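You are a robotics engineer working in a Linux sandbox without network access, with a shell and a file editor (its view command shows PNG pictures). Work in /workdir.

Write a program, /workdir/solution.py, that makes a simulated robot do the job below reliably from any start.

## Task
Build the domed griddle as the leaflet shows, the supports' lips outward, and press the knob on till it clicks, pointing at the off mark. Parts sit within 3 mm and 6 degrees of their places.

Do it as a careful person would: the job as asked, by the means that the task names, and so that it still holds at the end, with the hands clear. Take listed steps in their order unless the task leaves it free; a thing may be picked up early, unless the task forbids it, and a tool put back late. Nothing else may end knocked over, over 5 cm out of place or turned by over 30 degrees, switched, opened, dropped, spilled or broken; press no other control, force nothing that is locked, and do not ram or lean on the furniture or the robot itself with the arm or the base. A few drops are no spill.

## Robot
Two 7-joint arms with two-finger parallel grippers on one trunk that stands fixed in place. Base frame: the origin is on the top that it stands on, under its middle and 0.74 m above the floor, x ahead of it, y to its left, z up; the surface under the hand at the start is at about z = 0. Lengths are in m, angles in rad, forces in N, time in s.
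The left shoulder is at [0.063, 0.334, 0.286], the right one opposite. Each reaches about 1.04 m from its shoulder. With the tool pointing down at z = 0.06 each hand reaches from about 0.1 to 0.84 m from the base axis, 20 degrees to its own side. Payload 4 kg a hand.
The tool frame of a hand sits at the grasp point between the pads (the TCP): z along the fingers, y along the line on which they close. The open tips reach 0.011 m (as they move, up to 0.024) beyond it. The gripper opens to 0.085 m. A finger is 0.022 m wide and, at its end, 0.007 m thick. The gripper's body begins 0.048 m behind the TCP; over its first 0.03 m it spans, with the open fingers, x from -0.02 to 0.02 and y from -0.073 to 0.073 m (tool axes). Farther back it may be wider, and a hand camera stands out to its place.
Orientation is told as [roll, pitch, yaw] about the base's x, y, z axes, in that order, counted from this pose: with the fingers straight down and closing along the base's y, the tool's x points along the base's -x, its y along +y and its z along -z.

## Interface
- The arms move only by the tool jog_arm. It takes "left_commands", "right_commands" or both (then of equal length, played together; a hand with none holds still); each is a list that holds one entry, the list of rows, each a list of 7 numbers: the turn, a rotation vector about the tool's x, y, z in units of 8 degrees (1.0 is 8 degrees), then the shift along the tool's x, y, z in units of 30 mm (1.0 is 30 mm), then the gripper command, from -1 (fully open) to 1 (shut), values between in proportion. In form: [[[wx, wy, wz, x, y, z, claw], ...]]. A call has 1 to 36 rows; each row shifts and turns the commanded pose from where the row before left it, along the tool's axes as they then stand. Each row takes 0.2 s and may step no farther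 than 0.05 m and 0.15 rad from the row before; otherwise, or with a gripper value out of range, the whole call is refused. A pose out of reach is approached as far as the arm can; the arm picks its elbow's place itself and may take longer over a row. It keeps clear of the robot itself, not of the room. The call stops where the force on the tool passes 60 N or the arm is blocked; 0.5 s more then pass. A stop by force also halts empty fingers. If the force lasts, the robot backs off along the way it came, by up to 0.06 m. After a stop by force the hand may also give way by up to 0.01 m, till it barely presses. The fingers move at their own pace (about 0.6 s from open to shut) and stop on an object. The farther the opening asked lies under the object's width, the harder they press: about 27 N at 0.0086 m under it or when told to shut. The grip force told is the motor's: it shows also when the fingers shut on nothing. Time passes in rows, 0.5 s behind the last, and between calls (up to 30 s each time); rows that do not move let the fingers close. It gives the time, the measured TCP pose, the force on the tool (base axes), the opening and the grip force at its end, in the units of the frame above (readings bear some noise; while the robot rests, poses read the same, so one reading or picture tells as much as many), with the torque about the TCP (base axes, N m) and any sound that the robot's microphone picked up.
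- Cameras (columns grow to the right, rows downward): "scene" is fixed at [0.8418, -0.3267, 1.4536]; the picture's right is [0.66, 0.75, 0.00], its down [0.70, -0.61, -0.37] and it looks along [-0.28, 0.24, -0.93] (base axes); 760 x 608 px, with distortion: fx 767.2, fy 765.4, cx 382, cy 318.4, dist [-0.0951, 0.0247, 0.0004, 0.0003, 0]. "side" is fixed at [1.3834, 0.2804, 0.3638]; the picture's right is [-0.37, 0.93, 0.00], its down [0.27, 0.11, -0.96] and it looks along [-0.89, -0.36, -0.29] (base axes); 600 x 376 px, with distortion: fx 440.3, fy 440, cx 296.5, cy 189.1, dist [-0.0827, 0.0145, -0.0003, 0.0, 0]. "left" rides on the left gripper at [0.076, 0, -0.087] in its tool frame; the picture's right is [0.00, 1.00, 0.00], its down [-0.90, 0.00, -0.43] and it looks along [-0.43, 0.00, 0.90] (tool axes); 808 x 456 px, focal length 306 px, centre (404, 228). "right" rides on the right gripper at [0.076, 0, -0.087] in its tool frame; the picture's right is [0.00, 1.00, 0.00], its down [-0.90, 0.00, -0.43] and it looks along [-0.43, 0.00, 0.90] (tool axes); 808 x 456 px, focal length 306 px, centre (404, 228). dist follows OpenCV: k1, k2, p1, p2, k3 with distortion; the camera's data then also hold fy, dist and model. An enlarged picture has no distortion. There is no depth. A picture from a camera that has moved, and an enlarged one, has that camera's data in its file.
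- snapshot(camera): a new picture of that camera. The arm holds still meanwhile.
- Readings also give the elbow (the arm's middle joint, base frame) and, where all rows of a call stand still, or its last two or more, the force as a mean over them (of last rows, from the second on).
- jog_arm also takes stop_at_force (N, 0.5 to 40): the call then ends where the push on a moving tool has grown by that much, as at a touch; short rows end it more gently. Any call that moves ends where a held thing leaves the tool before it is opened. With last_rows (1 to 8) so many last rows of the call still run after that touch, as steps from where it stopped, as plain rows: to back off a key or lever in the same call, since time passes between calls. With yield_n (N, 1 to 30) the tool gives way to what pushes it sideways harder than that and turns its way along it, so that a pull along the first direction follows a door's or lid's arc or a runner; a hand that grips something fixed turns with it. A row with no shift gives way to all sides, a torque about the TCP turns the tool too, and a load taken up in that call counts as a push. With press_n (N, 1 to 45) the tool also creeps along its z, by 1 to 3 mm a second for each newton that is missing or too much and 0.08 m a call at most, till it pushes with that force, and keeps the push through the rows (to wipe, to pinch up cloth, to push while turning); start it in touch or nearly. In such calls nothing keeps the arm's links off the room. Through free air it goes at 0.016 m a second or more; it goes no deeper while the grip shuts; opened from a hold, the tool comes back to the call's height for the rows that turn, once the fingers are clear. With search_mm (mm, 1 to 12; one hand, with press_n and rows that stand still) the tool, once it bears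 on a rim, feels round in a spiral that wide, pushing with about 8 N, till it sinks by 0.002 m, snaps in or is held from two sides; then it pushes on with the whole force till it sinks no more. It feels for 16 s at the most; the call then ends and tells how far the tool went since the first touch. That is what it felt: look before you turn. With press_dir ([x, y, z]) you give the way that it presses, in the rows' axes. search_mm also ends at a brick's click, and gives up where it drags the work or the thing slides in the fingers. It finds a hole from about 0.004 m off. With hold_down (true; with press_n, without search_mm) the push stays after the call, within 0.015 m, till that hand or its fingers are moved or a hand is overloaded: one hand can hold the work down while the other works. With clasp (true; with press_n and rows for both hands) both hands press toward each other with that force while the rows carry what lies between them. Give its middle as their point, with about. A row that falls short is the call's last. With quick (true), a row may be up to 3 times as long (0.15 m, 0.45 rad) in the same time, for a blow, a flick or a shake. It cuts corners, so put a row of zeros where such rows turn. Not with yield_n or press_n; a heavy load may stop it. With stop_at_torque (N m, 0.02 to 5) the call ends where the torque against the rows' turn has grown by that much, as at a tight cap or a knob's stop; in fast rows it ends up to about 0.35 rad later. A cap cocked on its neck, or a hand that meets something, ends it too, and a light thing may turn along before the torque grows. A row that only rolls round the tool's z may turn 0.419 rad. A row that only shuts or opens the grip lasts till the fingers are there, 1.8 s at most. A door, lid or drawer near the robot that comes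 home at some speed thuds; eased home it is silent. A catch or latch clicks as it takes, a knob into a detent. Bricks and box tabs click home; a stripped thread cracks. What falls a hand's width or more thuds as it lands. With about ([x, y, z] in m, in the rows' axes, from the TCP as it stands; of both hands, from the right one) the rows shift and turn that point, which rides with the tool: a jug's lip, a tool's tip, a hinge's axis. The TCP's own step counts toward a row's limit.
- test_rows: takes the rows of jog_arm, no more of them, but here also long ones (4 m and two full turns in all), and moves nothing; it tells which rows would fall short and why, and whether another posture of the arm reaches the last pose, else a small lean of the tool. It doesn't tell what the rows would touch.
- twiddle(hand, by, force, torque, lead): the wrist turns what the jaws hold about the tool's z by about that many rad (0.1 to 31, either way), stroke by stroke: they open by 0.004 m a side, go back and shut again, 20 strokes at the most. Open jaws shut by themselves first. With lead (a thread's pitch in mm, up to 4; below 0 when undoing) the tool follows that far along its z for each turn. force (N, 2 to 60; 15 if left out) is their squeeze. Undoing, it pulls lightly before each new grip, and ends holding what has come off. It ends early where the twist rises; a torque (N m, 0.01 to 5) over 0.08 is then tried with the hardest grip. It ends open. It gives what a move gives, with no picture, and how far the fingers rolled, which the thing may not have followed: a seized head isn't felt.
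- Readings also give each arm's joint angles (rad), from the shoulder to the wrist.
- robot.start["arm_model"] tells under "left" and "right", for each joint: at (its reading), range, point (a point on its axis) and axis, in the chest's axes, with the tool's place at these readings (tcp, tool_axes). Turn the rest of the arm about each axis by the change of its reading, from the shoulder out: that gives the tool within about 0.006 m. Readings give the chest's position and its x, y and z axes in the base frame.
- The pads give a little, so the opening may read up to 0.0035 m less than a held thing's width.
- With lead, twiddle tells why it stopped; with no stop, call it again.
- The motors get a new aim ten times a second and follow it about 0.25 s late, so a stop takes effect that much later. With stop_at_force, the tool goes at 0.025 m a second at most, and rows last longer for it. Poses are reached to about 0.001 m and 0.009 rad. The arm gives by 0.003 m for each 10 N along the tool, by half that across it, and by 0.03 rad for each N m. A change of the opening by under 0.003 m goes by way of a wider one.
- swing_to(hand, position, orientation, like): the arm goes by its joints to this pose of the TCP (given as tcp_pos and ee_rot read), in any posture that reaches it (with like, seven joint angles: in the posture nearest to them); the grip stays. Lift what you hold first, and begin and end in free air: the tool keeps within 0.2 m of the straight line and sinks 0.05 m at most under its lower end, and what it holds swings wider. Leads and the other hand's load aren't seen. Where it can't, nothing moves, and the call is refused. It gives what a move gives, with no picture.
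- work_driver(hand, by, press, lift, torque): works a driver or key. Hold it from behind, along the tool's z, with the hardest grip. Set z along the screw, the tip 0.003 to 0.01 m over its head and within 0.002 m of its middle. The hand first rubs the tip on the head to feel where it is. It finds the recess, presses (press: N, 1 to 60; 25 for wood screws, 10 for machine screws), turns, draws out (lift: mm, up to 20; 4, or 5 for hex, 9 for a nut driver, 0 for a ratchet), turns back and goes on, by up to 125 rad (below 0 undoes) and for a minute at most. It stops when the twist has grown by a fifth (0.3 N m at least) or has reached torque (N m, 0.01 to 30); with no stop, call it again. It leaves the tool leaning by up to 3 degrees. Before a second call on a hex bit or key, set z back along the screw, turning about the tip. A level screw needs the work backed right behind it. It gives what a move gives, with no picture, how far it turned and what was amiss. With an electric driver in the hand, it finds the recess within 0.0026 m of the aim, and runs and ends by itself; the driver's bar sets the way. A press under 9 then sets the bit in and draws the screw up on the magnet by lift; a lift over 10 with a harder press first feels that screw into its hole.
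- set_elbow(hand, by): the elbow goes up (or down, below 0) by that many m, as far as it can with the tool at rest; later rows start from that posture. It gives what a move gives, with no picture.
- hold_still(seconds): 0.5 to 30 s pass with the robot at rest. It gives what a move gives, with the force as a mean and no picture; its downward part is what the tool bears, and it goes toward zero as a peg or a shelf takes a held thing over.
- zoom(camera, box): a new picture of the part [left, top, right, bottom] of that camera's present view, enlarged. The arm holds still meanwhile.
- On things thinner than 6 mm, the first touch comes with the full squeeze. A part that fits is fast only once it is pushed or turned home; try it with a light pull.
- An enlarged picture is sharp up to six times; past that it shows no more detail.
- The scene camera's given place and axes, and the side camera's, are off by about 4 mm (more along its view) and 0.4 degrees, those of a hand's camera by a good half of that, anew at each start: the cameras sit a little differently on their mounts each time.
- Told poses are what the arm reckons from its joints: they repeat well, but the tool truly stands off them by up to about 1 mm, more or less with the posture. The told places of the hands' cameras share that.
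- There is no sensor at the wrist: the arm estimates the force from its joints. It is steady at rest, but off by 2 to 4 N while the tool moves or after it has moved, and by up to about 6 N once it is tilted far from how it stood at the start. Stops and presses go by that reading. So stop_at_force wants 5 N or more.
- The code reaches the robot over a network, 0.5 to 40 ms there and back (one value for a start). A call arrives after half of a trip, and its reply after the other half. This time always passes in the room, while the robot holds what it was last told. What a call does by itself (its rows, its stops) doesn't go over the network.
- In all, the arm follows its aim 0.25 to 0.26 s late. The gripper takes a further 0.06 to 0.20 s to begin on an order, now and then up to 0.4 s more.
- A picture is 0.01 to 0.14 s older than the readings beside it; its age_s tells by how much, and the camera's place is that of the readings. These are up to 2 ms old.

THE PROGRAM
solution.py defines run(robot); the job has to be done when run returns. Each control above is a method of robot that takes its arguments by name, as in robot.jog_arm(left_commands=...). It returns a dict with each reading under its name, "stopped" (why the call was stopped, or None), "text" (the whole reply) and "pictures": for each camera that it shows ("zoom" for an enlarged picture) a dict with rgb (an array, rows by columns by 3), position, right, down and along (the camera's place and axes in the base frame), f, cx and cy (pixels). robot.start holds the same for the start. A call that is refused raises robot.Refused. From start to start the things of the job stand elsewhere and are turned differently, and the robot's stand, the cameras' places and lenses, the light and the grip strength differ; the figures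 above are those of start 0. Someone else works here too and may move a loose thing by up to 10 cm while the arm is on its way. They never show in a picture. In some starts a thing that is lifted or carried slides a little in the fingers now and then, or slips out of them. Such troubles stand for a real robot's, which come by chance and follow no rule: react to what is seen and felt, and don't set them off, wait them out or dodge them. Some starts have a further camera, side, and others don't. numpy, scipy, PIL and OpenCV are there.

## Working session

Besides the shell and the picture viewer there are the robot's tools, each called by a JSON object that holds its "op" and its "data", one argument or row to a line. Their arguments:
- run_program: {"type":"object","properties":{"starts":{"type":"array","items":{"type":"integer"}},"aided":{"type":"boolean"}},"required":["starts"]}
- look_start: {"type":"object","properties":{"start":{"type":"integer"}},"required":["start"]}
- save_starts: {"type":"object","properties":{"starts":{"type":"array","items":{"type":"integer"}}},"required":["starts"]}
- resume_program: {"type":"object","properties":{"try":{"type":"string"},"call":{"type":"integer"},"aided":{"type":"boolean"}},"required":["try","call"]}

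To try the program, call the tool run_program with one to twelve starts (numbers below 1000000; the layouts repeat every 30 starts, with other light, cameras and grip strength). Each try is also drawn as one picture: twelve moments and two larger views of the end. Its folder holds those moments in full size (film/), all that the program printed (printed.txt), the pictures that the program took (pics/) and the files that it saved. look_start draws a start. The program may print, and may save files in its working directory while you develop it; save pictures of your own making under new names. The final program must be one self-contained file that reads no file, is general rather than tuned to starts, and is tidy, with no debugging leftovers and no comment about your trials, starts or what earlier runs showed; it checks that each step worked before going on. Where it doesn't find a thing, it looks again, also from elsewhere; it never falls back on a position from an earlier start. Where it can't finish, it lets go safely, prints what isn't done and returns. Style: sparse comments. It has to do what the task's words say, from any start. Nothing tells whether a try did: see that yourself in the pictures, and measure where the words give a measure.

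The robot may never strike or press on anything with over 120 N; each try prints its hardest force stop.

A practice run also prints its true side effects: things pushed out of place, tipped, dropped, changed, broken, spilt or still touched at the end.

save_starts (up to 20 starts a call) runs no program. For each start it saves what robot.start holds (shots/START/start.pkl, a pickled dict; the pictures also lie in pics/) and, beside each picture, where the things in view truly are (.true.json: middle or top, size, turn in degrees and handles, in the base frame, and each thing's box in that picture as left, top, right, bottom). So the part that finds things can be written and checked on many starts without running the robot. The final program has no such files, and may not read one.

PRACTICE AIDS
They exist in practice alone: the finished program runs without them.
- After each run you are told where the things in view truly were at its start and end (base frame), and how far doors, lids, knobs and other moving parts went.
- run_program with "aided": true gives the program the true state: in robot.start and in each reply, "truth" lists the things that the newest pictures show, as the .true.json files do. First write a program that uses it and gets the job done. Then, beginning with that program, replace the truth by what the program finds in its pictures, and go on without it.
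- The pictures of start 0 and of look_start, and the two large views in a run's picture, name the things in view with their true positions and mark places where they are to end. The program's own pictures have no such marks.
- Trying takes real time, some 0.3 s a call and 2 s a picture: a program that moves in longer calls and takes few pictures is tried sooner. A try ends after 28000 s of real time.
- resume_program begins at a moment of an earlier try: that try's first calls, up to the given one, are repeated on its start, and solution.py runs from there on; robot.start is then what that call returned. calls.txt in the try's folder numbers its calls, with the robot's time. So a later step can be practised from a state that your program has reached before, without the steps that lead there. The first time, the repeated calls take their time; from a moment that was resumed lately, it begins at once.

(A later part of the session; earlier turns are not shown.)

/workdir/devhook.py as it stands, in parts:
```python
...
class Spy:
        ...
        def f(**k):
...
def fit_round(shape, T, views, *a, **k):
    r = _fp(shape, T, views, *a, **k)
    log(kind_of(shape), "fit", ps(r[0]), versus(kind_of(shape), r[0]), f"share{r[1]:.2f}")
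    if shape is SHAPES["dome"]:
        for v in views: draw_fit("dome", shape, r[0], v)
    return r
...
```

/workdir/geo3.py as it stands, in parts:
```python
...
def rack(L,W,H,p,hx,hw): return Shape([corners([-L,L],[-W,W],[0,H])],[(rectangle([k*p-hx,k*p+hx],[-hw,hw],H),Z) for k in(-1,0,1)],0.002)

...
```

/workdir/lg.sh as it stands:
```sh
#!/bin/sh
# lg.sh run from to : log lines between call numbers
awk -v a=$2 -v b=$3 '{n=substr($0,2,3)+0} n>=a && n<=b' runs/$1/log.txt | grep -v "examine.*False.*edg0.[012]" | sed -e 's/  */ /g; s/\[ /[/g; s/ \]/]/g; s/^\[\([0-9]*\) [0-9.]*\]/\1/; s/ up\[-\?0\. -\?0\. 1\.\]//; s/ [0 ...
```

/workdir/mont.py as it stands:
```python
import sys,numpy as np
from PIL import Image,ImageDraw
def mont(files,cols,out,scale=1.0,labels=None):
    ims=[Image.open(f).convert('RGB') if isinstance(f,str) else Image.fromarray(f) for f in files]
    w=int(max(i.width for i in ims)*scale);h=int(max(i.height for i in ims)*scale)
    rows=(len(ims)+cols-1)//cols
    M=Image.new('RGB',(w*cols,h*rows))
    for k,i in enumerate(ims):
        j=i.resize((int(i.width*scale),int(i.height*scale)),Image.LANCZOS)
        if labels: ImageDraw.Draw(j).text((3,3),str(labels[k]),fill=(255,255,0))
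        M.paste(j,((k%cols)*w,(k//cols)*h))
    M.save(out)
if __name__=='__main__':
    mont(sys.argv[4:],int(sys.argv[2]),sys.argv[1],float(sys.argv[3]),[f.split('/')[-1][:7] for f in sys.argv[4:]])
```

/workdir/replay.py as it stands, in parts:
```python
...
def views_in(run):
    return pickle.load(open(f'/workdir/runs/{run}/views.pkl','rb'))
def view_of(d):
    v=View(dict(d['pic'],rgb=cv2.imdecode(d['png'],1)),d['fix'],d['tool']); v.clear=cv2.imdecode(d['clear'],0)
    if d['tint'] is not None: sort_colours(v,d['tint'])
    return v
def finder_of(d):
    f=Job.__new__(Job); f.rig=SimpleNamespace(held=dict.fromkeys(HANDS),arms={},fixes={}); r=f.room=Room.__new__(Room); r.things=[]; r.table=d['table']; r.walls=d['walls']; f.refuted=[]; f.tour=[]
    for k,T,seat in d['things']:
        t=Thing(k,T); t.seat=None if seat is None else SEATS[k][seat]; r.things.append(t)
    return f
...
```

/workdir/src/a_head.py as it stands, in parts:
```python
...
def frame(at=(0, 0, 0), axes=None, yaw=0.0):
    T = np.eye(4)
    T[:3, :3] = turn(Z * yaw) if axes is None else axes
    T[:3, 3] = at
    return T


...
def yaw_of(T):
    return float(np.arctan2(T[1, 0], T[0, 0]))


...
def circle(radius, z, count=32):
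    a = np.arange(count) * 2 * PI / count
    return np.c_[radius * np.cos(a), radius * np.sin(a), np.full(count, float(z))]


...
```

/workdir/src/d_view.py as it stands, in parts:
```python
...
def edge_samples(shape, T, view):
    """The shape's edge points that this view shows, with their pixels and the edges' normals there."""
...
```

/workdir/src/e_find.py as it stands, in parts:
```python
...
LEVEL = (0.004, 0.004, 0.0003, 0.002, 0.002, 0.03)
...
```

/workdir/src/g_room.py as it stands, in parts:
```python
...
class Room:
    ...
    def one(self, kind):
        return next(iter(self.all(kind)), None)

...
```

```bash
cd /workdir && cat harness.py; cat replay.py; ls runs/018_start9 | head -30; grep -n "fit_part\|!" runs/018_start9/log.txt | cut -c1-120 | head -40
```

```text
"""Kinematic stand-in: perfect perception, checks planning only.  usage: harness.py drop_probability seed [starts]"""
from dev import *
import time, os, traceback
from multiprocessing import Pool
G=load(); globals().update(G)
np.set_printoptions(precision=2,suppress=True,linewidth=170)
def layout(s):
    f=f'/tmp/lay{s}.pkl'
    if not os.path.exists(f):
        import fake
        r=fake.room_of(s); pickle.dump((r.table,[(t.kind,t.pose) for t in r.things[3:]]),open(f,'wb'))
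    return pickle.load(open(f,'rb'))
def where(): return '/'.join([f.name for f in traceback.extract_stack() if 'm_job' in f.filename][-2:])
class Bot:
    class Refused(Exception): pass
    def __init__(s,n):
        s.start=start(n); d=s.start; s.q={h:np.array(d[h+'_joint angles']) for h in HANDS}; s.gap=dict.fromkeys(HANDS,0.085); s.width={}; s.time=0; s.notes=[]; s.swings=0; s.top=0
        s.arms={h:Arm(d['arm_model'][h],d['chest position']) for h in HANDS}; s.start=s.read(dict(d))
    def read(s,r):
        for h in HANDS:
            T=s.arms[h].tool(s.q[h]); r.update({h+'_joint angles':s.q[h],h+'_tcp_pos':T[:3,3],h+'_ee_rot':Rotation.from_matrix(T[:3,:3]@TOOL_DOWN).as_euler('xyz'),h+'_finger_gap':s.gap[h]})
        r.update(stopped=None,heard='snap',text=''); return r
    def swing_to(s,hand,like,**k):
        s.time+=np.abs(s.q[hand]-like).max()/0.35+0.75; s.q[hand]=np.array(like); s.swings+=1
        if s.job.rig.held[hand]: s.top=max(s.top,k['position'][2])
        return s.read({})
    def test_rows(s,**k): return dict(text='')
    def jog_arm(s,**k):
        touch=None
        for h in HANDS:
            if h+'_commands' in k:
                T=s.arms[h].tool(s.q[h]); rows=np.array(k[h+'_commands'][0])
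                if k.get('stop_at_force') and s.job.rig.held[h] and len(rows)>4 and len(rows)<36: rows=rows[:-3]
                for r in rows:
                    assert np.linalg.norm(r[3:6])*0.03<=0.05 and np.radians(8*np.linalg.norm(r[:3]))<=0.15
                    T=T@frame(r[3:6]*0.03,turn(np.radians(8*r[:3]))); q,ok=s.arms[h].solve(s.q[h][None],T[None],4); s.q[h]=q[0]
                    if not ok[0]: s.notes.append(f'short@{len(s.job.story)}'+where())
                if k.get('stop_at_force') and s.job.rig.held[h]: touch='touch'
                s.gap[h]=s.width[h] if rows[-1,6]==1 else (1-rows[-1,6])*0.0425; s.time+=0.2*len(rows)+0.7
        r=s.read({}); r['stopped']=touch; s.job.rig.state=r
        H=s.job.rig.held; s.job.rig.held=dict.fromkeys(HANDS); sp=spacing(s.job.room.balls('left'),s.job.room.balls('right'))[0]; s.job.rig.held=H
        if sp<0.025: s.notes.append(f'arms{sp:.3f}@{len(s.job.story)}'+where())
        return r
def dropped(room,kind,near,rng):
    for _ in range(200):
        at=near*[1,1,0]+np.r_[rng.normal(0,0.06,2),0]; base=room.one('base')
        if base.distance(at+0.02*Z)<-0.005: at[2]=PLATE
        rolls=ROLLS[kind]; T=rests(kind,at,rolls[rng.integers(len(rolls))],7); T=T[rng.integers(len(T))]
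        if kind!='support': T=T@frame(yaw=rng.uniform(0,2*PI))
        P=apply(T,SHAPES[kind].points)
        if P[:,2].min()>at[2]-0.001 and room.inland(at)>0.03 and all(t.distance(P).min()>(-0.0005 if t is base and at[2] else 0.002) for t in room.things): return T
class Fake(Job):
    def survey(s):
        s.room.table,things=layout(s.n); s.room.things+=[Thing(*t) for t in things]; s.room.set_walls()
    def spot(s,v): pass
    def look_round(s,*a): pass
    def calibrate(s,hand):
        if hand in s.rig.fixes: return
        V=[]
        for o in circle(0.04,PLATE,3): s.visit(apply(s.room.one('base').pose,o),0.27,[hand],V); V.append(s.rig.snapshot(hand))
        s.rig.fixes[hand]=np.eye(4)
    def measure_base(s,*a): pass
    def measure_dome(s,*a,**k): pass
    def examine(s,*a,**k): return True
    def in_hand(s,*a): return 0,0
    def sits(s,*a): return True
    def take_dome(s,plan): s.bot.width.update({h:g.width for h,g in plan.grips.items()}); return super().take_dome(plan)
    def take(s,plan,*a):
        s.bot.width[plan.hand]=plan.width; r=super().take(plan,*a); s.story.append(plan.thing.kind[0]+plan.hand[0].upper())
        if s.rng.random()<s.p and s.drops<2:
            s.drops+=1; th=plan.thing; w=s.rng.random()**2; T=dropped(s.room,th.kind,th.middle*(1-w)+w*s.room.one('base').middle,s.rng)
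            if T is not None:
                s.story.append(f'DROP{T[:3,3]}up{T[2,:3]}'); s.room.things.append(Thing(th.kind,T)); s.rig.held[plan.hand]=None; s.bot.width[plan.hand]=0; s.bot.gap[plan.hand]=0
                raise Trouble('drop')
        return r
    def set_down(s,hand,*a):
        th=s.rig.held[hand].thing; super().set_down(hand,*a); tilt=np.degrees(np.arccos(th.pose[2,2]*.99999)); s.story.append(f'down{tilt:.0f}')
        if 20<tilt<85:
            up=th.pose[2,:3]; to={'body':56,'knob':90}.get(th.kind,0); ax=unit(np.cross(Z,th.pose[:3,2])); R=turn(ax*np.radians(to-tilt))@th.pose[:3,:3]
            th.pose=frame([*th.pose[:2,3],0],R)
        th.pose[2,3]-=apply(th.pose,th.shape.vertices)[:,2].min()
Rig.snapshot=Rig.zoom=lambda s,h,*a,**k: SimpleNamespace(tool=s.tool(h) if h in HANDS else None)
G['fit_round']=G['fit_pose']=lambda sh,T,*a,**k:(T,1)
_route=Room.route
def route(s,hand,goal):
    t0=time.process_time(); r=_route(s,hand,goal); s.stats.append((r is not None,time.process_time()-t0))
    if r is None and os.environ.get('DUMP'): pickle.dump(dict(n=s.n,hand=hand,goal=goal,q=dict(s.rig.robot.q),gap=dict(s.rig.robot.gap),things=[(t.kind,t.pose) for t in s.things[3:]],held={h:l and (l.thing.kind,l.grip) for h,l in s.rig.held.items()}),open(f'/tmp/fail_{s.n}_{len(s.stats)}.pkl','wb'))
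    return r
Room.route=route
def make(n):
    bot=Bot(n); j=Fake(bot); bot.job=j; j.bot=bot; j.n=j.room.n=n; j.room.stats=[]; j.story=[]; j.drops=0; return j
def job(a):
    n,p,seed=a; j=make(n); bot=j.bot; j.p=p; j.rng=np.random.default_rng(seed*100+n); out=[]; G['print']=lambda *a:out.append(' '.join(map(str,a))); t0=time.process_time()
    try: j.build()
    except Exception: out.append(traceback.format_exc()[-500:])
    st=np.array(j.room.stats); out=[o for o in out if not o.endswith(': drop')]; ok=out[-1].startswith('The'); out=[f"{o}x{out.count(o)}" for o in dict.fromkeys(out[:-1] if ok else out)]
    return ok,not out and not bot.notes,f"{n:2d} {'ok' if ok else 'FAIL'} cpu{time.process_time()-t0:.0f} t{bot.time:.0f} sw{bot.swings} top{bot.top:.2f} noroute{(st[:,0]==0).sum()} {' '.join(j.story)} {set(bot.notes) or ''} {'; '.join(out)}"
if __name__=='__main__':
    cv2.setNumThreads(1); S=[int(a) for a in sys.argv[3:]] or STARTS
    with Pool(2) as P: R=P.map(job,[(n,float(sys.argv[1]),int(sys.argv[2])) for n in S],1)
    for ok,clean,line in R:
        if not clean or os.environ.get('ALL'): print(line)
    print('ok',sum(r[0] for r in R),'clean',sum(r[1] for r in R),'of',len(R))
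from dev import *
G=load(); globals().update(G)
np.set_printoptions(precision=2,suppress=True,linewidth=170)
def views_in(run):
    return pickle.load(open(f'/workdir/runs/{run}/views.pkl','rb'))
def view_of(d):
    v=View(dict(d['pic'],rgb=cv2.imdecode(d['png'],1)),d['fix'],d['tool']); v.clear=cv2.imdecode(d['clear'],0)
    if d['tint'] is not None: sort_colours(v,d['tint'])
    return v
def finder_of(d):
    f=Job.__new__(Job); f.rig=SimpleNamespace(held=dict.fromkeys(HANDS),arms={},fixes={}); r=f.room=Room.__new__(Room); r.things=[]; r.table=d['table']; r.walls=d['walls']; f.refuted=[]; f.tour=[]
    for k,T,seat in d['things']:
        t=Thing(k,T); t.seat=None if seat is None else SEATS[k][seat]; r.things.append(t)
    return f
def err(d,kind,T):
    c=apply(T,SHAPES[kind].middle); L=d['truth'].get(kind,[])
    if not L: return None
    t=min(L,key=lambda t:np.linalg.norm(c-t['centre'])); return np.r_[(c-t['centre'])*1e3,np.degrees(wrap(yaw_of(T)-np.radians(t['yaw']))),t['tilt']]
calls.txt
f017_001_ex_support.jpg
f018_002_ex_body.jpg
f022_003_ex_body.jpg
f029_004_base.jpg
f032_005_held_body.jpg
f032_006_base.jpg
f037_007_sits_body.jpg
f039_008_ex_knob.jpg
f040_009_ex_ring.jpg
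f043_010_ex_ring.jpg
f049_011_ex_ring.jpg
f049_012_ex_ring.jpg
f049_013_ex_ring.jpg
f049_014_ex_ring.jpg
f052_015_ex_knob.jpg
f053_016_ex_ring.jpg
f056_017_ex_ring.jpg
f062_018_base.jpg
f065_019_held_ring.jpg
f065_020_base.jpg
f073_021_held_ring.jpg
f073_022_base.jpg
f080_023_sits_ring.jpg
f082_024_ex_support.jpg
f082_025_ex_support.jpg
f082_026_ex_knob.jpg
f083_027_ex_cap.jpg
f086_028_ex_cap.jpg
f092_029_base.jpg
21:[ 13   38.4] > fit_part body
55:[ 37   87.8] > fit_part ring
70:[ 47  108.1] ! take the ring slipped out of the fingers
71:[ 47  108.1] ! fit_part the ring slipped out of the fingers
72:[ 47  108.1] > fit_part ring
117:[ 80  152.4] > fit_part cap
148:[101  186.2] > fit_part support
162:[107  201.3] ! study the support isn't where it was
163:[107  201.3] ! fit_part the support isn't where it was
164:[107  201.3] > fit_part support
244:[151  293.6] > fit_part support
274:[172  326.4] > fit_part support
285:[177  340.4] ! study the support isn't where it was
286:[177  340.4] ! fit_part the support isn't where it was
287:[177  340.4] > fit_part support
318:[202  380.3] ! fit_part the support is nowhere to be seen
319:[202  380.3] > fit_part support
356:[213  413.3] ! study the support isn't where it was
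357:[213  413.3] ! fit_part the support isn't where it was
358:[213  413.3] > fit_part support
392:[224  447.1] ! study the support isn't where it was
393:[224  447.1] ! fit_part the support isn't where it was
394:[224  447.1] > fit_part support
453:[238  491.9] ! study the support isn't where it was
454:[238  491.9] ! fit_part the support isn't where it was
455:[238  491.9] > fit_part support
487:[258  531.7] ! study the support isn't where it was
488:[258  531.7] ! fit_part the support isn't where it was
489:[258  531.7] > fit_part support
508:[272  552.9] ! study the support isn't where it was
509:[272  552.9] ! fit_part the support isn't where it was
510:[272  552.9] > fit_part support
520:[283  568.4] ! fit_part the support is nowhere to be seen
521:[283  568.4] > fit_part support
559:[294  600.1] ! study the support isn't where it was
560:[294  600.1] ! fit_part the support isn't where it was
561:[294  600.1] > fit_part support
601:[306  636.7] ! study the support isn't where it was
602:[306  636.7] ! fit_part the support isn't where it was
603:[306  636.7] > fit_part support
```

```bash
cd /workdir && sed -n '148,164p;274,318p' runs/018_start9/log.txt | cut -c1-190; ls runs/018_start9 | grep -E "^f(17[3-9]|10[3-7])"
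```

```text
[101  186.2] > fit_part support
[101  186.2] plan_move support left goal[537.8  42.   40.9] yaw15.3 up[ 0. -0.  1.] c2.3 w0.0218 lean0 q[ 1.59  0.75  0.51  1.48 -0.4   1.02 -2.55] 0.2s
[101  186.2] > study support
[102  186.2]   . swing 0 l[ 223.2 -154.4  140.9] F[ 1.2  0.4 -0.4] g0.066 dq0.01  
[103  188.8] leaflet fit [ 502.3 -349.5   -0. ] yaw-176.4 up[0. 0. 1.]  ERR[ 1.3  0.3 -0.6] dyaw1.6 tilt0 share0.83
[103  188.8] rack fit [ 219.7 -180.9    0. ] yaw175.5 up[ 0. -0.  1.]  share0.22
[103  188.8] examine support True col0.87 edg0.69 [ 119.6 -267.5   -0. ] yaw-148.9 up[0. 0. 1.] ERR[-0.4 -0.5 -0.2] dyaw1.1 tilt0 0.6s
[103  188.8] examine support True col0.92 edg0.74 [ 333.4 -194.3   -0. ] yaw30.9 up[0. 0. 1.] ERR[ 0.4 -1.3 -0.2] dyaw0.9 tilt0 0.7s
[104  188.8] examine support False col0.26 edg0.34 [ 240.2 -204.4   10.9] yaw34.8 up[-1. -0. -0.] ERR[ -5.6 -19.2 -20.1] dyaw34.8 tilt0 0.5s
[105  188.8]   . swing 0 l[611.7 178.7 339.8] F[ 0.  -1.6 -1.1] g0.066 dq0.01  
[106  195.1]   . swing 0 r[ 224.5 -152.3  139.6] F[ 1.  -0.4 -1.5] g0.0851 dq0.01  
[107  201.3] examine support False col0.00 edg0.00 [ 206. -184.    0.] yaw0.0 up[0. 0. 1.] ERR[-14.    1.   -5.1] dyaw0.0 tilt0 0.3s
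[107  201.3] examine support False col0.00 edg0.00 [ 206. -184.    0.] yaw0.0 up[0. 0. 1.] ERR[-14.    1.   -5.1] dyaw0.0 tilt0 0.3s
[107  201.3] > forget support
[107  201.3] ! study the support isn't where it was
[107  201.3] ! fit_part the support isn't where it was
[107  201.3] > fit_part support
[172  326.4] > fit_part support
[172  326.4] plan_move support NONE 0.0s
[172  326.4] > study support
[173  326.4]   . swing 0 r[ 275.3 -182.5  126. ] F[ 0.2 -1.  -1.6] g0.0241 dq0.02  
[174  330.9] leaflet fit [ 501.  -349.9   -0. ] yaw-177.0 up[0. 0. 1.]  ERR[ 0.  -0.1 -0.6] dyaw1.0 tilt0 share0.91
[174  330.9] rack fit [ 219.9 -180.7    0. ] yaw175.9 up[ 0. -0.  1.]  share0.28
[175  330.9] examine support False col0.00 edg0.00 [ 249.4 -204.4    0. ] yaw0.0 up[0. 0. 1.] ERR[ 29.4 -19.4  -5.1] dyaw0.0 tilt0 0.3s
[176  330.9]   . swing 0 r[ 284.  -217.   125.2] F[-0.2 -0.9 -1.7] g0.0241 dq0.03  
[177  340.4] examine support False col-0.21 edg0.49 [ 298.4 -194.3    5. ] yaw178.4 up[-0. -0.  1.] ERR[-34.6  -1.3   4.9] dyaw147.4 tilt0 0.3s
[177  340.4] examine support False col-0.25 edg0.23 [ 297.6 -193.3    3. ] yaw-179.7 up[-0.01 -0.02  1.  ] ERR[-35.8  -0.7   2.9] dyaw149.3 tilt0 0.3s
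[177  340.4] > forget support
[177  340.4] ! study the support isn't where it was
[177  340.4] ! fit_part the support isn't where it was
[177  340.4] > fit_part support
[178  340.4]   . swing 0 r[ 470.3 -328.8  344.1] F[ 0.7 -0.9 -0.5] g0.0241 dq0.09  
[179  343.4]   . swing 0 l[550.4 156.9 190.6] F[ 0.8 -0.4  0. ] g0.066 dq0.02  
[180  347.8]   . swing 0 l[ 269.2 -263.7  178.5] F[1.  0.1 0.8] g0.066 dq0.07  
[181  352.1] > comb support
[181  352.1] examine support False col0.00 edg0.00 [493.6 -45.7  46.6] yaw-71.1 up[ 0.  1. -0.] ERR[ 50.1  24.  -20.4] dyaw32.9 tilt0 0.7s
[181  352.1] examine support False col0.39 edg0.12 [419.6 -59.8  50.9] yaw144.1 up[-1.  0. -0.] ERR[ 25.7  12.  -16.1] dyaw-111.9 tilt0 0.7s
[183  352.1]   . swing 0 r[ 463.2 -328.3  695.2] F[-0.2 -0.5 -0.9] g0.0241 dq0.01  
[184  356.2]   . swing 0 l[608.7 -44.6 195.7] F[ 1.2 -1.2  1.2] g0.066 dq0.01  
[185  358.7] > comb support
[185  358.7] examine support False col-0.02 edg0.24 [561.   63.   46.6] yaw-87.0 up[0. 1. 0.] ERR[ -1.8  19.7 -20.4] dyaw-102.0 tilt0 0.6s
[185  358.7] examine support False col0.15 edg0.24 [561.2  57.4  46.6] yaw-83.9 up[ 0.  1. -0.] ERR[ -1.5  12.7 -20.4] dyaw-98.9 tilt0 0.8s
[185  358.7] examine support False col0.21 edg0.25 [529.3  66.4  46.6] yaw-153.6 up[ 0. -1. -0.] ERR[  3.8   1.2 -20.4] dyaw-168.6 tilt0 0.9s
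[185  358.7] examine support False col-0.99 edg0.28 [539.2 -42.1  40. ] yaw75.4 up[ 0. -0.  1.] ERR[  2.2 -84.1  -1.2] dyaw60.4 tilt0 0.9s
[185  358.7] examine support False col0.00 edg0.00 [475.3 -58.6  40. ] yaw-165.0 up[0. 0. 1.] ERR[56.3 19.4 -1.1] dyaw-61.0 tilt0 0.6s
[185  358.7] examine support False col-0.88 edg0.22 [495.4 103.7  50.9] yaw-129.1 up[-1.  0. -0.] ERR[-48.2  86.7 -16.1] dyaw-144.1 tilt0 0.6s
[185  358.7] examine support False col-0.34 edg0.33 [522.   90.   46.6] yaw-165.9 up[-0. -1.  0.] ERR[ -8.7  22.9 -20.4] dyaw179.1 tilt0 0.9s
[185  358.7] examine support False col0.00 edg0.00 [475.2  31.1  40. ] yaw0.0 up[0. 0. 1.] ERR[-61.8 -10.9  -1.1] dyaw-15.0 tilt0 0.6s
[185  358.7] examine support False col-0.32 edg0.08 [439.4 173.9  40. ] yaw-60.1 up[ 0. -0.  1.] ERR[-97.6 131.9  -1.2] dyaw-75.1 tilt0 0.5s
[187  358.7]   . swing 0 l[619.1 221.6 195.2] F[ 1.3 -1.7  0.7] g0.066 dq0.00  
[188  368.0] > comb support
[190  368.0]   . swing 0 r[ 627.3 -290.4  194.6] F[-0.7 -1.5  0.3] g0.0241 dq0.02  
[191  372.2] > comb support
[193  372.2]   . swing 0 l[800.6 -36.2 146.9] F[-0.1 -0.2  0.9] g0.066 dq0.04  
[194  374.8] > comb support
[196  374.8]   . swing 0 l[808.9 199.3 147.1] F[-1.5 -0.8 -0.5] g0.066 dq0.01  
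[197  376.9] > comb support
[198  376.9] route right 2 0.1s
[199  376.9]   . swing 0 r[ 747.4 -238.1  188.7] F[-0.7 -2.3 -1.7] g0.0241 dq0.01  
[200  378.9]   . swing 0 r[ 831.6 -230.7  146.4] F[-0.9 -1.8  0.1] g0.0241 dq0.04  
[201  380.3] > comb support
[202  380.3] ! fit_part the support is nowhere to be seen
f103_033_ex_support.jpg
f103_034_ex_support.jpg
f104_035_ex_support.jpg
f107_036_ex_support.jpg
f107_037_ex_support.jpg
f175_085_ex_support.jpg
f177_086_ex_support.jpg
f177_087_ex_support.jpg
```

```bash
cd /workdir/runs/018_start9 && python3 ../../mont.py ../../v/a.png 2 0.7 f103_033_ex_support.jpg f104_035_ex_support.jpg f175_085_ex_support.jpg f177_086_ex_support.jpg; sed -n 1,20p log.txt | cut -c1-170
```

```text
[  0    0.0] spotted base [448.5  38.5   0.2] yaw165.4 up[-0.  0.  1.]  ERR[-0.5  0.5  2.7] dyaw0.4 tilt0
[  0    0.0] spotted dome [756.2 -34.8   0. ] yaw104.9 up[-0.  0.  1.]  ERR[-20.8   9.2  -0.7] dyaw-1.1 tilt0
[  0    0.0] spotted leaflet [ 491.  -348.1   -0. ] yaw-177.6 up[-0.  0.  1.]  ERR[-10.    1.7  -0.6] dyaw0.4 tilt0
[  0    0.0] spotted rack [ 209.7 -180.5    0. ] yaw175.1 up[ 0. -0.  1.] 
[  0    0.0] spotted ring [102.   8.   0.] yaw0.0 up[0. 0. 1.]  ERR[-10.   4.   0.] dyaw-9.0 tilt0
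[  0    0.0] spotted support [ 206. -184.    0.] yaw0.0 up[0. 0. 1.]  ERR[-14.    1.   -5.1] dyaw0.0 tilt0
[  0    0.0] spotted support [ 110. -260.    0.] yaw0.0 up[0. 0. 1.]  ERR[-10.    7.   -0.1] dyaw150.0 tilt0
[  0    0.0] spotted support [ 326. -192.    0.] yaw0.0 up[0. 0. 1.]  ERR[-7.   1.  -0.1] dyaw-30.0 tilt0
[  0    0.0] spotted cap [ 238. -112.    0.] yaw0.0 up[0. 0. 1.]  ERR[-12.    2.   -0.5] dyaw-67.0 tilt0
[  0    0.0] spotted body [ 182. -324.    0.] yaw0.0 up[0. 0. 1.]  ERR[-6.1 12.   0. ] dyaw86.0 tilt0
[  0    0.0] spotted knob [226. -12.   0.] yaw0.0 up[0. 0. 1.]  ERR[-16.    4.   -0.7] dyaw160.0 tilt0
[  1    0.0]   . swing 0 l[395.4  43.2 207.7] F[ 1.4 -0.4  1.2] g0.0851 dq0.02  
[  3    6.9]   . swing 0 l[466.6 -13.7 207.1] F[-0.1 -1.1 -0.4] g0.0851 dq0.01  
[  5   13.0]   . swing 0 l[488.2  76.5 207.4] F[ 0.1 -1.6  0.2] g0.0851 dq0.01  
[  6   18.5] calibrate left [ 0.8 -0.9  1.9] [-0.1086  0.0751  0.0469] share0.85 [449.3  38.1   0. ] yaw165.3 up[0. 0. 1.]  ERR[0.3 0.1 2.5] dyaw0.3 tilt0
[  7   18.5]   . swing 0 l[631.6 329.  338.9] F[ 0.  -0.8  0.6] g0.0851 dq0.02  
[  8   21.9]   . swing 0 r[396.5  43.1 207.1] F[-0.1 -1.5 -0.8] g0.0851 dq0.01  
[ 10   26.7]   . swing 0 r[456.8  15.1 207.2] F[-1.1 -0.9  0.1] g0.0851 dq0.01  
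[ 12   32.4]   . swing 0 r[493.3  66.6 206.8] F[ 0.4 -1.2 -0.6] g0.0851 dq0.01  
[ 13   38.4] calibrate right [ 0.2  1.5 -0.4] [ 0.096  -0.1317 -0.033 ] share0.81 [449.3  38.2   0. ] yaw165.4 up[0. 0. 1.]  ERR[0.3 0.2 2.5] dyaw0.4 tilt0
```

View /workdir/v/a.png

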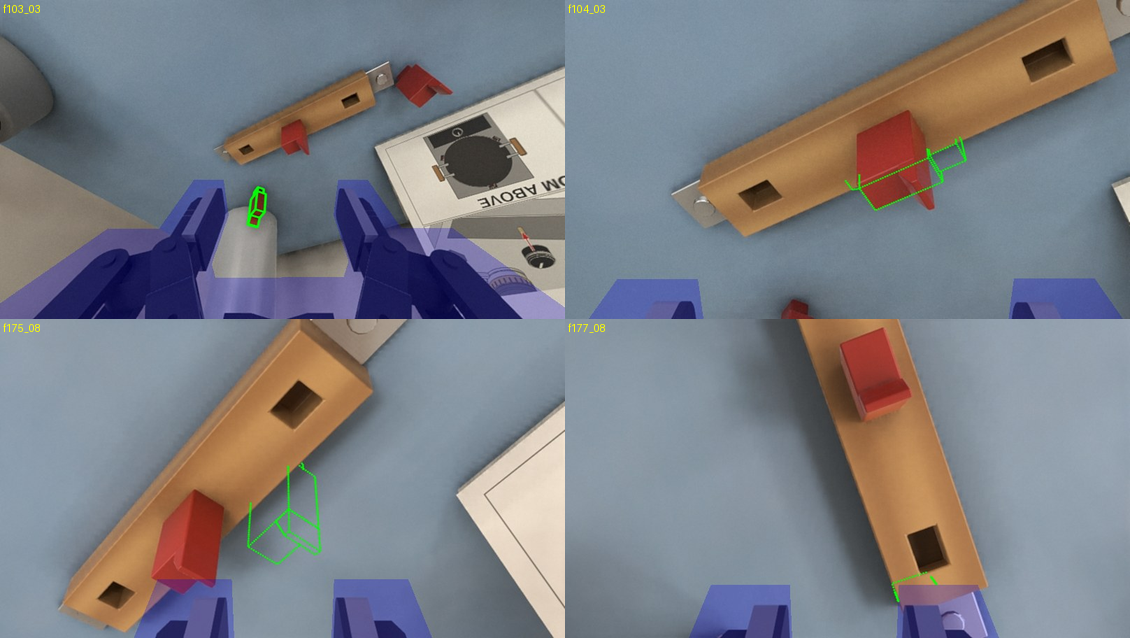

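```bash
cd /workdir && export OMP_NUM_THREADS=1 OPENBLAS_NUM_THREADS=1 && cat > t7.py <<'E'
from replay import *
V=views_in('018_start9')
ims=[]
for d in V:
    if d['call'] in (103,104,174,175,177):
        v=view_of(d); f=finder_of(d); rack=f.room.one('rack')
        T,share=fit_round(rack.shape,rack.pose,[v],LEVEL,0.008)
        T2,share2=fit_round(rack.shape,frame((0.22,-0.185,0),yaw=np.pi),[v],LEVEL,0.002)
        print(d['call'],T[:3,3]*1e3,np.degrees(yaw_of(T)),share,T2[:3,3]*1e3,np.degrees(yaw_of(T2)),share2)
        im=v.rgb.copy()
        for u in edge_samples(rack.shape,T2,v)[1]: cv2.circle(im,(int(u[0]),int(u[1])),2,(0,255,0),-1)
        for u in edge_samples(rack.shape,T,v)[1]: cv2.circle(im,(int(u[0]),int(u[1])),2,(255,0,255),-1)
        cv2.imwrite(f'v/r{d["call"]}.png',im[...,::-1])
E
python3 t7.py; python3 mont.py v/a.png 2 0.7 v/r103.png v/r104.png v/r175.png v/r177.png; grep -h "rack fit" runs/018_*/log.txt | awk '{print $NF}' | sort | uniq -c | head -40
```

```text
103 [ 219.8  -181.42    0.01] 175.8091064394993 0.24387602508068085 [ 220.2  -185.16   -0.01] 179.89748181700952 0.7602994441986084
104 [ 220.3  -180.65    0.01] 175.2074651337898 0.2596072256565094 [ 220.34 -184.98   -0.03] 179.7476232158012 0.7009393572807312
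174 [ 219.84 -180.72    0.  ] 175.9433595129462 0.2885192036628723 [ 220.14 -184.53   -0.01] 179.8565269311523 0.6798301935195923
175 [ 219.95 -180.28   -0.  ] 175.58030660278467 0.23736824095249176 [ 219.96 -184.42   -0.01] 179.95438160591573 0.755516529083252
177 [ 218.09 -180.37    0.  ] 175.17330581670154 0.26323795318603516 [ 220.24 -184.58    0.01] 179.96764548199036 0.8571114540100098
      1 share0.22
      1 share0.23
      1 share0.25
      1 share0.26
      4 share0.27
      1 share0.28
      1 share0.31
      1 share0.32
      1 share0.33
      3 share0.34
      1 share0.54
      1 share0.61
      2 share0.69
      1 share0.70
      3 share0.71
      1 share0.72
      3 share0.73
      4 share0.74
      2 share0.75
      3 share0.76
      1 share0.77
      3 share0.78
      2 share0.79
      3 share0.80
      2 share0.81
      2 share0.82
      4 share0.83
      4 share0.84
      6 share0.85
      3 share0.86
      3 share0.87
      7 share0.88
      3 share0.89
      4 share0.90
      2 share0.91
      5 share0.92
```

View /workdir/v/a.png

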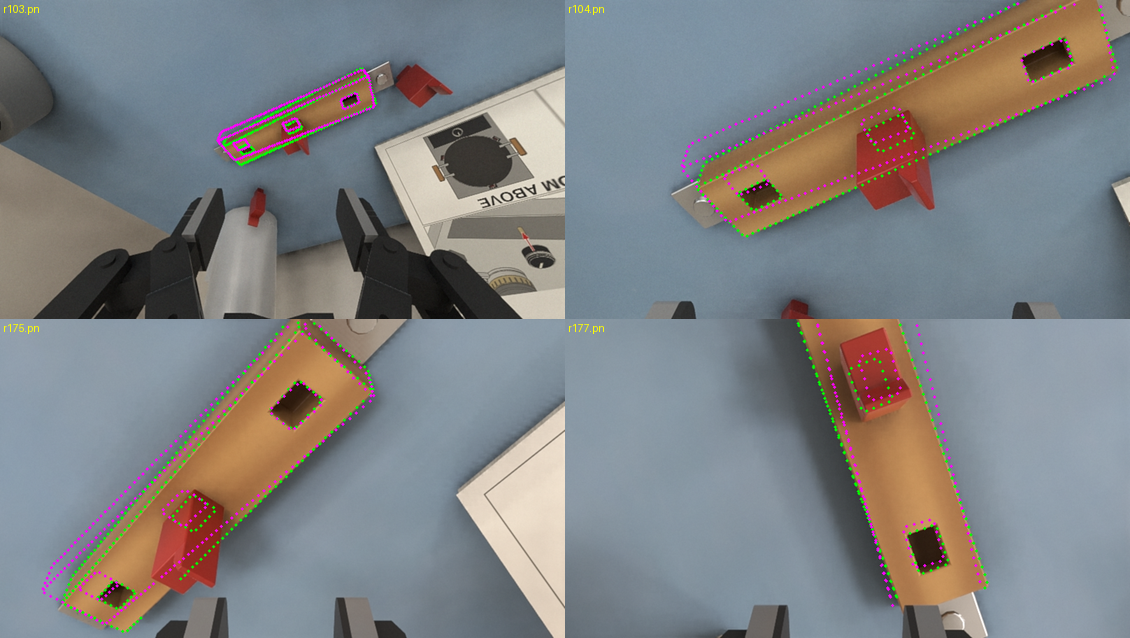

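```bash
cd /workdir && cat slips.py; python3 slips.py 018 | cut -c1-200
```

```text
import sys,glob,re
for f in sorted(glob.glob(f'/workdir/runs/{sys.argv[1]}_*/log.txt')):
    L=open(f).read().split('\n'); o=[]; t0=None
    for i,l in enumerate(L):
        if re.search(r'> take',l): st='take'
        if re.search(r'\. jog_a \d+ stop_=7',l) : pass
        if 'left the tool' in l and ' . ' in l or ('slipped' in l and 'left the tool' not in L[i-1] and '!' not in L[i-1]):
            o.append(l[:150])
    if o: print(f.split('/')[-2]); print('\n'.join(o))
018_start1
[ 46  103.0]   . jog_a 7 r[167.6  13.3 115.8] F[ 0.  -0.7 -0.5] g0.0  STOP in row 7 (right hand): the held thing left the tool 
018_start18
[ 24   64.8]   . jog_a 5 r[157.4  82.7 115.5] F[ 0.  -0.6 -1.7] g0.0  STOP in row 5 (right hand): the held thing left the tool 
[ 84  201.5]   . swing 0 l[  94.3 -146.6  115.4] F[-0.4 -0.3  1.1] g0.0 dq0.99 STOP (left hand): the held thing left the tool 
[120  252.9]   . jog_a 6 l[137.9  -5.2 114.5] F[ 0.4 -0.4  3.7] g0.0  STOP in row 6 (left hand): the held thing left the tool 
018_start24
[ 48  100.4]   . jog_a 7 l[ 59.2 -95.  115.1] F[-0.3 -0.4  0.3] g0.0  STOP in row 7 (left hand): the held thing left the tool 
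[140  253.8]   . jog_a 6 l[ 251.7 -183.3  108.8] F[-0.1  0.7  0.2] g0.0  STOP in row 6 (left hand): the held thing left the tool 
[163  301.0]   . swing 0 l[252.9  67.8 152.4] F[-0.6 -0.2 -0.6] g0.0 dq0.05 STOP (left hand): the held thing left the tool HEARD thud
[204  400.9] ! fit_part the support slipped out of the fingers
[205  400.9]   . swing 0 l[548.1 292.4 185.3] F[-0.7  2.1 -0.4] g0.0 dq0.22 STOP (left hand): the held thing left the tool 
[338  636.6] ! take the support slipped out of the fingers
[339  636.6]   . swing 0 r[169.8   1.  114.9] F[ 0.  -0.6  0.3] g0.0 dq0.28 STOP (right hand): the held thing left the tool 
[444  806.7] ! take the support slipped out of the fingers
[445  806.7]   . swing 0 l[171.9  -1.1 115.4] F[-0.2  0.8 -0.4] g0.0 dq0.25 STOP (left hand): the held thing left the tool 
[595 1062.4]   . jog_a 5 l[172.9   0.3  58.9] F[0.3 0.  0.9] g0.0  STOP in row 5 (left hand): the held thing left the tool HEARD thud
018_start3
[ 51  105.6]   . swing 0 l[411.6 112.2 149.9] F[1.1 0.1 1.3] g0.0 dq0.02 STOP (left hand): the held thing left the tool HEARD thud
[106  196.8]   . jog_a 8 r[ 428.3 -301.2   89.6] F[ 0.7 -1.4  0.2] g0.0  STOP in row 8 (right hand): the held thing left the tool 
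018_start9
[ 47  106.1]   . jog_a 7 l[133.    3.7 102. ] F[ 1.3 -0.2  1.4] g0.0  STOP in row 7 (left hand): the held thing left the tool 
```

```bash
cd /workdir && grep -n "> fit_part\|! fit_part\|> take\|> set_down\|> ease" runs/018_start24/log.txt | awk -F'[][]' '{split($2,a," "); printf "%s:%s; ", a[1], $3}' | cut -c1-3000; echo; ./lg.sh 018_start24 326 345 190;  ./lg.sh 018_start24 432 447 190; ./lg.sh 018_start24 585 597 190
```

```text
14: > fit_part body; 17: > take; 36: > fit_part ring; 41: > take; 48: ! fit_part the ring slipped out of the fingers; 48: > fit_part ring; 56: > take; 78: > fit_part cap; 82: > take; 105: > fit_part support; 108: > take; 128: > fit_part support; 133: > take; 140: ! fit_part the support slipped out of the fingers; 140: > fit_part support; 148: > take; 163: ! fit_part the support slipped out of the fingers; 163: > fit_part support; 172: > take; 181: > set_down left; 185: > ease_down; 188: > fit_part support; 195: > take; 204: ! fit_part the support slipped out of the fingers; 204: > fit_part support; 205: ! fit_part stopped (left hand): the held thing left the tool; the commanded pose is now the measured one; 205: > fit_part support; 214: > take; 234: > fit_part support; 237: > take; 247: > set_down left; 250: > ease_down; 253: > fit_part support; 256: > take; 263: > set_down right; 265: > ease_down; 268: > fit_part support; 271: > take; 278: > set_down right; 280: > ease_down; 283: > fit_part support; 286: > take; 293: > set_down right; 295: > ease_down; 298: > fit_part support; 301: > take; 308: > set_down right; 310: > ease_down; 313: > fit_part support; 316: > take; 323: > set_down right; 325: > ease_down; 328: > fit_part support; 331: > take; 338: ! fit_part the support slipped out of the fingers; 338: > fit_part support; 339: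 ! fit_part stopped (right hand): the held thing left the tool; the commanded pose is now the measured one; 339: > fit_part support; 347: > take; 354: > set_down left; 356: > ease_down; 359: > fit_part support; 362: > take; 369: > set_down left; 371: > ease_down; 374: > fit_part support; 377: > take; 384: > set_down left; 386: > ease_down; 389: > fit_part support; 392: > take; 399: > set_down left; 401: > ease_down; 404: > fit_part support; 407: > take; 414: > set_down left; 416: > ease_down; 419: > fit_part support; 422: > take; 429: > set_down left; 431: > ease_down; 434: > fit_part support; 437: > take; 444: ! fit_part the support slipped out of the fingers; 444: > fit_part support; 445: ! fit_part stopped (left hand): the held thing left the tool; the commanded pose is now the measured one; 445: > fit_part support; 451: > take; 458: > set_down left; 460: > ease_down; 463: > fit_part support; 466: > take; 473: > set_down left; 475: > ease_down; 478: > fit_part support; 481: > take; 488: > set_down left; 490: > ease_down; 493: > fit_part support; 496: > take; 503: > set_down left; 505: > ease_down; 508: > fit_part support; 511: > take; 518: > set_down left; 520: > ease_down; 523: > fit_part support; 526: > take; 533: > set_down left; 535: > ease_down; 538: > fit_part support; 541: > take; 548: > set_down left; 550: > ease_down; 553: > fit_part support; 556: > take; 563: > set_down left; 565: > ease_down; 568: > fit_part support; 571: > take; 578: > set_down left; 580: > ease_down; 583: > fit_part support; 586: > take; 593: > set_down left; 595: ! fit_part the support slipped out of the fingers; 597: > fit_part support; 

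326 . jog_a 11 stop_=6 r[171. 0.1 27.3] F[-0.2 -1.5 1.3] g0.022 STOP in row 10 (right hand): touch 
327 . jog_a 1 r[170.9 0.1 27.3] F[-0.1 -1.3 0.6] g0.0325 
328 . jog_a 9 r[170.6 0.2 140.8] F[-0.8 -1. 0.2] g0.0325 
328 > fit_part support
328 plan_move support NONE
328 > study support
329 . swing 0 r[174. -1. 127.6] F[-1. -1.4 1.] g0.0325 dq0.03 
330 rack fit [215.3 -117. 0.] yaw45.0 share0.75
331 examine support True col0.90 edg0.85 [199.7 -8.7 7.6] yaw73.0 up[0. -1. -0.01] ERR[-1. -0.1 0.3] dyaw-0.0 tilt90
331 plan_move support NONE
331 plan_move support NONE
331 plan_move support NONE
331 plan_move support right goal[199.7 -7.6 7.2] yaw73.0 up[0. -1. -0.01] c2.5 w0.0218 lean1
331 > take
332 . jog_a 1 r[173.9 -1. 126.8] F[-0.9 -1.4 0.9] g0.0353 
333 . swing 0 r[170.4 -0.3 114.8] F[-0.8 -1.6 0.5] g0.0353 dq0.03 
334 examine support True col0.90 edg0.85 [199.4 -8.9 7.7] yaw72.8 up[0. -1. -0.01] ERR[-1.3 -0.3 0.4] dyaw-0.2 tilt90
335 . jog_a 1 r[170.2 0.1 115.3] F[-0.1 -1.7 0.1] g0.0353 
336 . jog_a 19 stop_=7 r[170.7 0.5 27.6] F[-1. -0.9 0.6] g0.0353 
337 . jog_a 1 r[170.7 0.5 27.7] F[-1. -1.1 0.3] g0.022 
338 . jog_a 7 r[169.8 0.9 115.3] F[-0.5 -0.1 0.4] g0.0 
338 ! take the support slipped out of the fingers
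338 ! fit_part the support slipped out of the fingers
338 > fit_part support
339 . swing 0 r[169.8 1. 114.9] F[0. -0.6 0.3] g0.0 dq0.28 STOP (right hand): the held thing left the tool 
339 ! fit_part stopped (right hand): the held thing left the tool; the commanded pose is now the measured one
339 > fit_part support
340 . swing 0 r[389.8 214.7 374.7] F[-0.6 -1.6 -0.5] g0.0 dq0.03 
341 . swing 0 r[538.3 164. 749.3] F[-0.8 -0.9 -1.] g0.0 dq0.02 
342 . swing 0 l[227.7 102.1 195.3] F[-0.4 1.1 0.1] g0.0425 dq0.05 
343 > comb support
343 examine support True col0.82 edg0.78 [212.3 18.1 6.6] yaw76.0 up[-0. -1. -0.] ERR[-0.7 -1.6 -0.4] dyaw1.0 tilt90
343 examine support False col-0.95 edg0.32 [308.3 103.6 40.] yaw132.6 ERR[-97.7 43.6 -1.2] dyaw175.6 tilt0
343 examine support False col0.13 edg0.39 [430.7 75.8 46.6] yaw-44.8 up[-0. 1. 0.] ERR[6.5 -2.6 -20.4] dyaw-1.8 tilt0
344 plan_move support NONE
344 > study support
345 . swing 0 l[185.5 22.8 125.8] F[0.3 1.9 1.] g0.0425 dq0.01 
432 . jog_a 11 stop_=6 l[172.3 -2.1 26.1] F[-0.3 0.3 1.9] g0.022 STOP in row 10 (left hand): touch 
433 . jog_a 1 l[172.3 -2.1 26.] F[0.3 0.8 1.6] g0.0325 
434 . jog_a 8 l[171.5 -2. 140.5] F[-0.6 1.4 -0.3] g0.0325 
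434 > fit_part support
434 plan_move support NONE
434 > study support
435 . swing 0 l[174. -0.3 126.2] F[0.6 0. 0.9] g0.0325 dq0.04 
436 rack fit [216.2 -117.4 -0.] yaw45.3 share0.88
437 examine support True col0.90 edg0.82 [197.2 15.4 6.2] yaw124.6 up[0. -1. -0.] ERR[-1.1 -1.3 -0.9] dyaw0.6 tilt90
437 plan_move support NONE
437 plan_move support NONE
437 plan_move support NONE
437 plan_move support left goal[196.3 14.7 6.8] yaw124.6 up[0. -1. -0.] c2.4 w0.0218 lean0
437 > take
438 . jog_a 1 l[175. -0.4 126.1] F[-0.5 2.6 -0.3] g0.0344 
439 . swing 0 l[172.8 -2.2 114.5] F[0.3 0.2 1.2] g0.0344 dq0.02 
440 examine support True col0.91 edg0.85 [197.2 15.4 6.2] yaw124.7 up[0. -1. -0.] ERR[-1. -1.3 -0.9] dyaw0.7 tilt90
441 . jog_a 1 l[172.8 -1. 115.6] F[-0.3 0.6 -0.1] g0.0344 
442 . jog_a 18 stop_=7 l[172.2 -0.8 28.] F[-0.2 -0.7 1.3] g0.0344 
443 . jog_a 1 l[172.1 -0.7 28.1] F[-1.5 0.4 1.4] g0.022 
444 . jog_a 6 l[171.8 -1.2 116.2] F[-1.5 0.1 0.1] g0.0 
444 ! take the support slipped out of the fingers
444 ! fit_part the support slipped out of the fingers
444 > fit_part support
445 . swing 0 l[171.9 -1.1 115.4] F[-0.2 0.8 -0.4] g0.0 dq0.25 STOP (left hand): the held thing left the tool 
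445 ! fit_part stopped (left hand): the held thing left the tool; the commanded pose is now the measured one
445 > fit_part support
446 . swing 0 l[188.9 68.9 195.] F[-0.9 0.4 0.4] g0.0 dq0.03 
447 > comb support
447 examine support True col0.92 edg0.65 [198.5 12.2 6.6] yaw116.0 up[-0. -1. -0.] ERR[0.2 -1.1 -0.4] dyaw0.0 tilt90
447 examine support False col-0.28 edg0.42 [237.8 154.9 40.] yaw-128.3 ERR[-97.2 -51.1 -50.2] dyaw-178.3 tilt54
447 examine support False col-0.32 edg0.40 [315.2 97. 40.] yaw167.5 ERR[-90.8 37. -1.1] dyaw-149.5 tilt0
585 rack fit [216.4 -117.3 -0.1] yaw45.7 share0.82
586 examine support True col0.86 edg0.84 [200.2 -8.2 7.8] yaw72.1 up[0.01 -1. 0.] ERR[-0.4 -0.2 0.9] dyaw0.1 tilt90
586 plan_move support NONE
586 plan_move support NONE
586 plan_move support NONE
586 plan_move support left goal[199.6 -7.9 6.6] yaw72.1 up[0.01 -1. 0.] c2.9 w0.0218 lean20
586 > take
587 . jog_a 1 l[176.3 -0.7 128.] F[0.5 0.5 -0.2] g0.0344 
588 . swing 0 l[183. -2.9 114.9] F[0.3 0.1 -0.5] g0.0344 dq0.09 
589 examine support True col0.92 edg0.91 [200. -8.9 7.8] yaw72.2 up[0.01 -1. 0.01] ERR[-0.6 -1. 0.9] dyaw0.2 tilt90
590 . jog_a 1 l[182.3 -3.9 115.2] F[0.1 0.3 0.8] g0.0344 
591 . jog_a 19 stop_=7 l[172.4 0. 29.8] F[0.9 0. 2.1] g0.0344 
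592 . jog_a 1 l[172.4 0. 29.9] F[0.7 -0.1 2.2] g0.022 
593 . jog_a 7 l[181.8 -3. 115.1] F[-0.1 -0.6 -1.] g0.022 
593 > set_down left
594 . swing 0 l[187.9 -4. 150.5] F[0.9 0.1 -0.5] g0.022 dq0.09 
595 . jog_a 5 l[172.9 0.3 58.9] F[0.3 0. 0.9] g0.0 STOP in row 5 (left hand): the held thing left the tool HEARD thud
595 ! set_down the support slipped out of the fingers
595 ! fit_part the support slipped out of the fingers
596 . jog_a 1 l[172.9 0.2 59.7] F[0. 0.2 0.7] g0.0121 
597 . jog_a 7 l[182.5 -3.3 141.] F[0.4 0.1 0.] g0.0121 
597 > fit_part support
```

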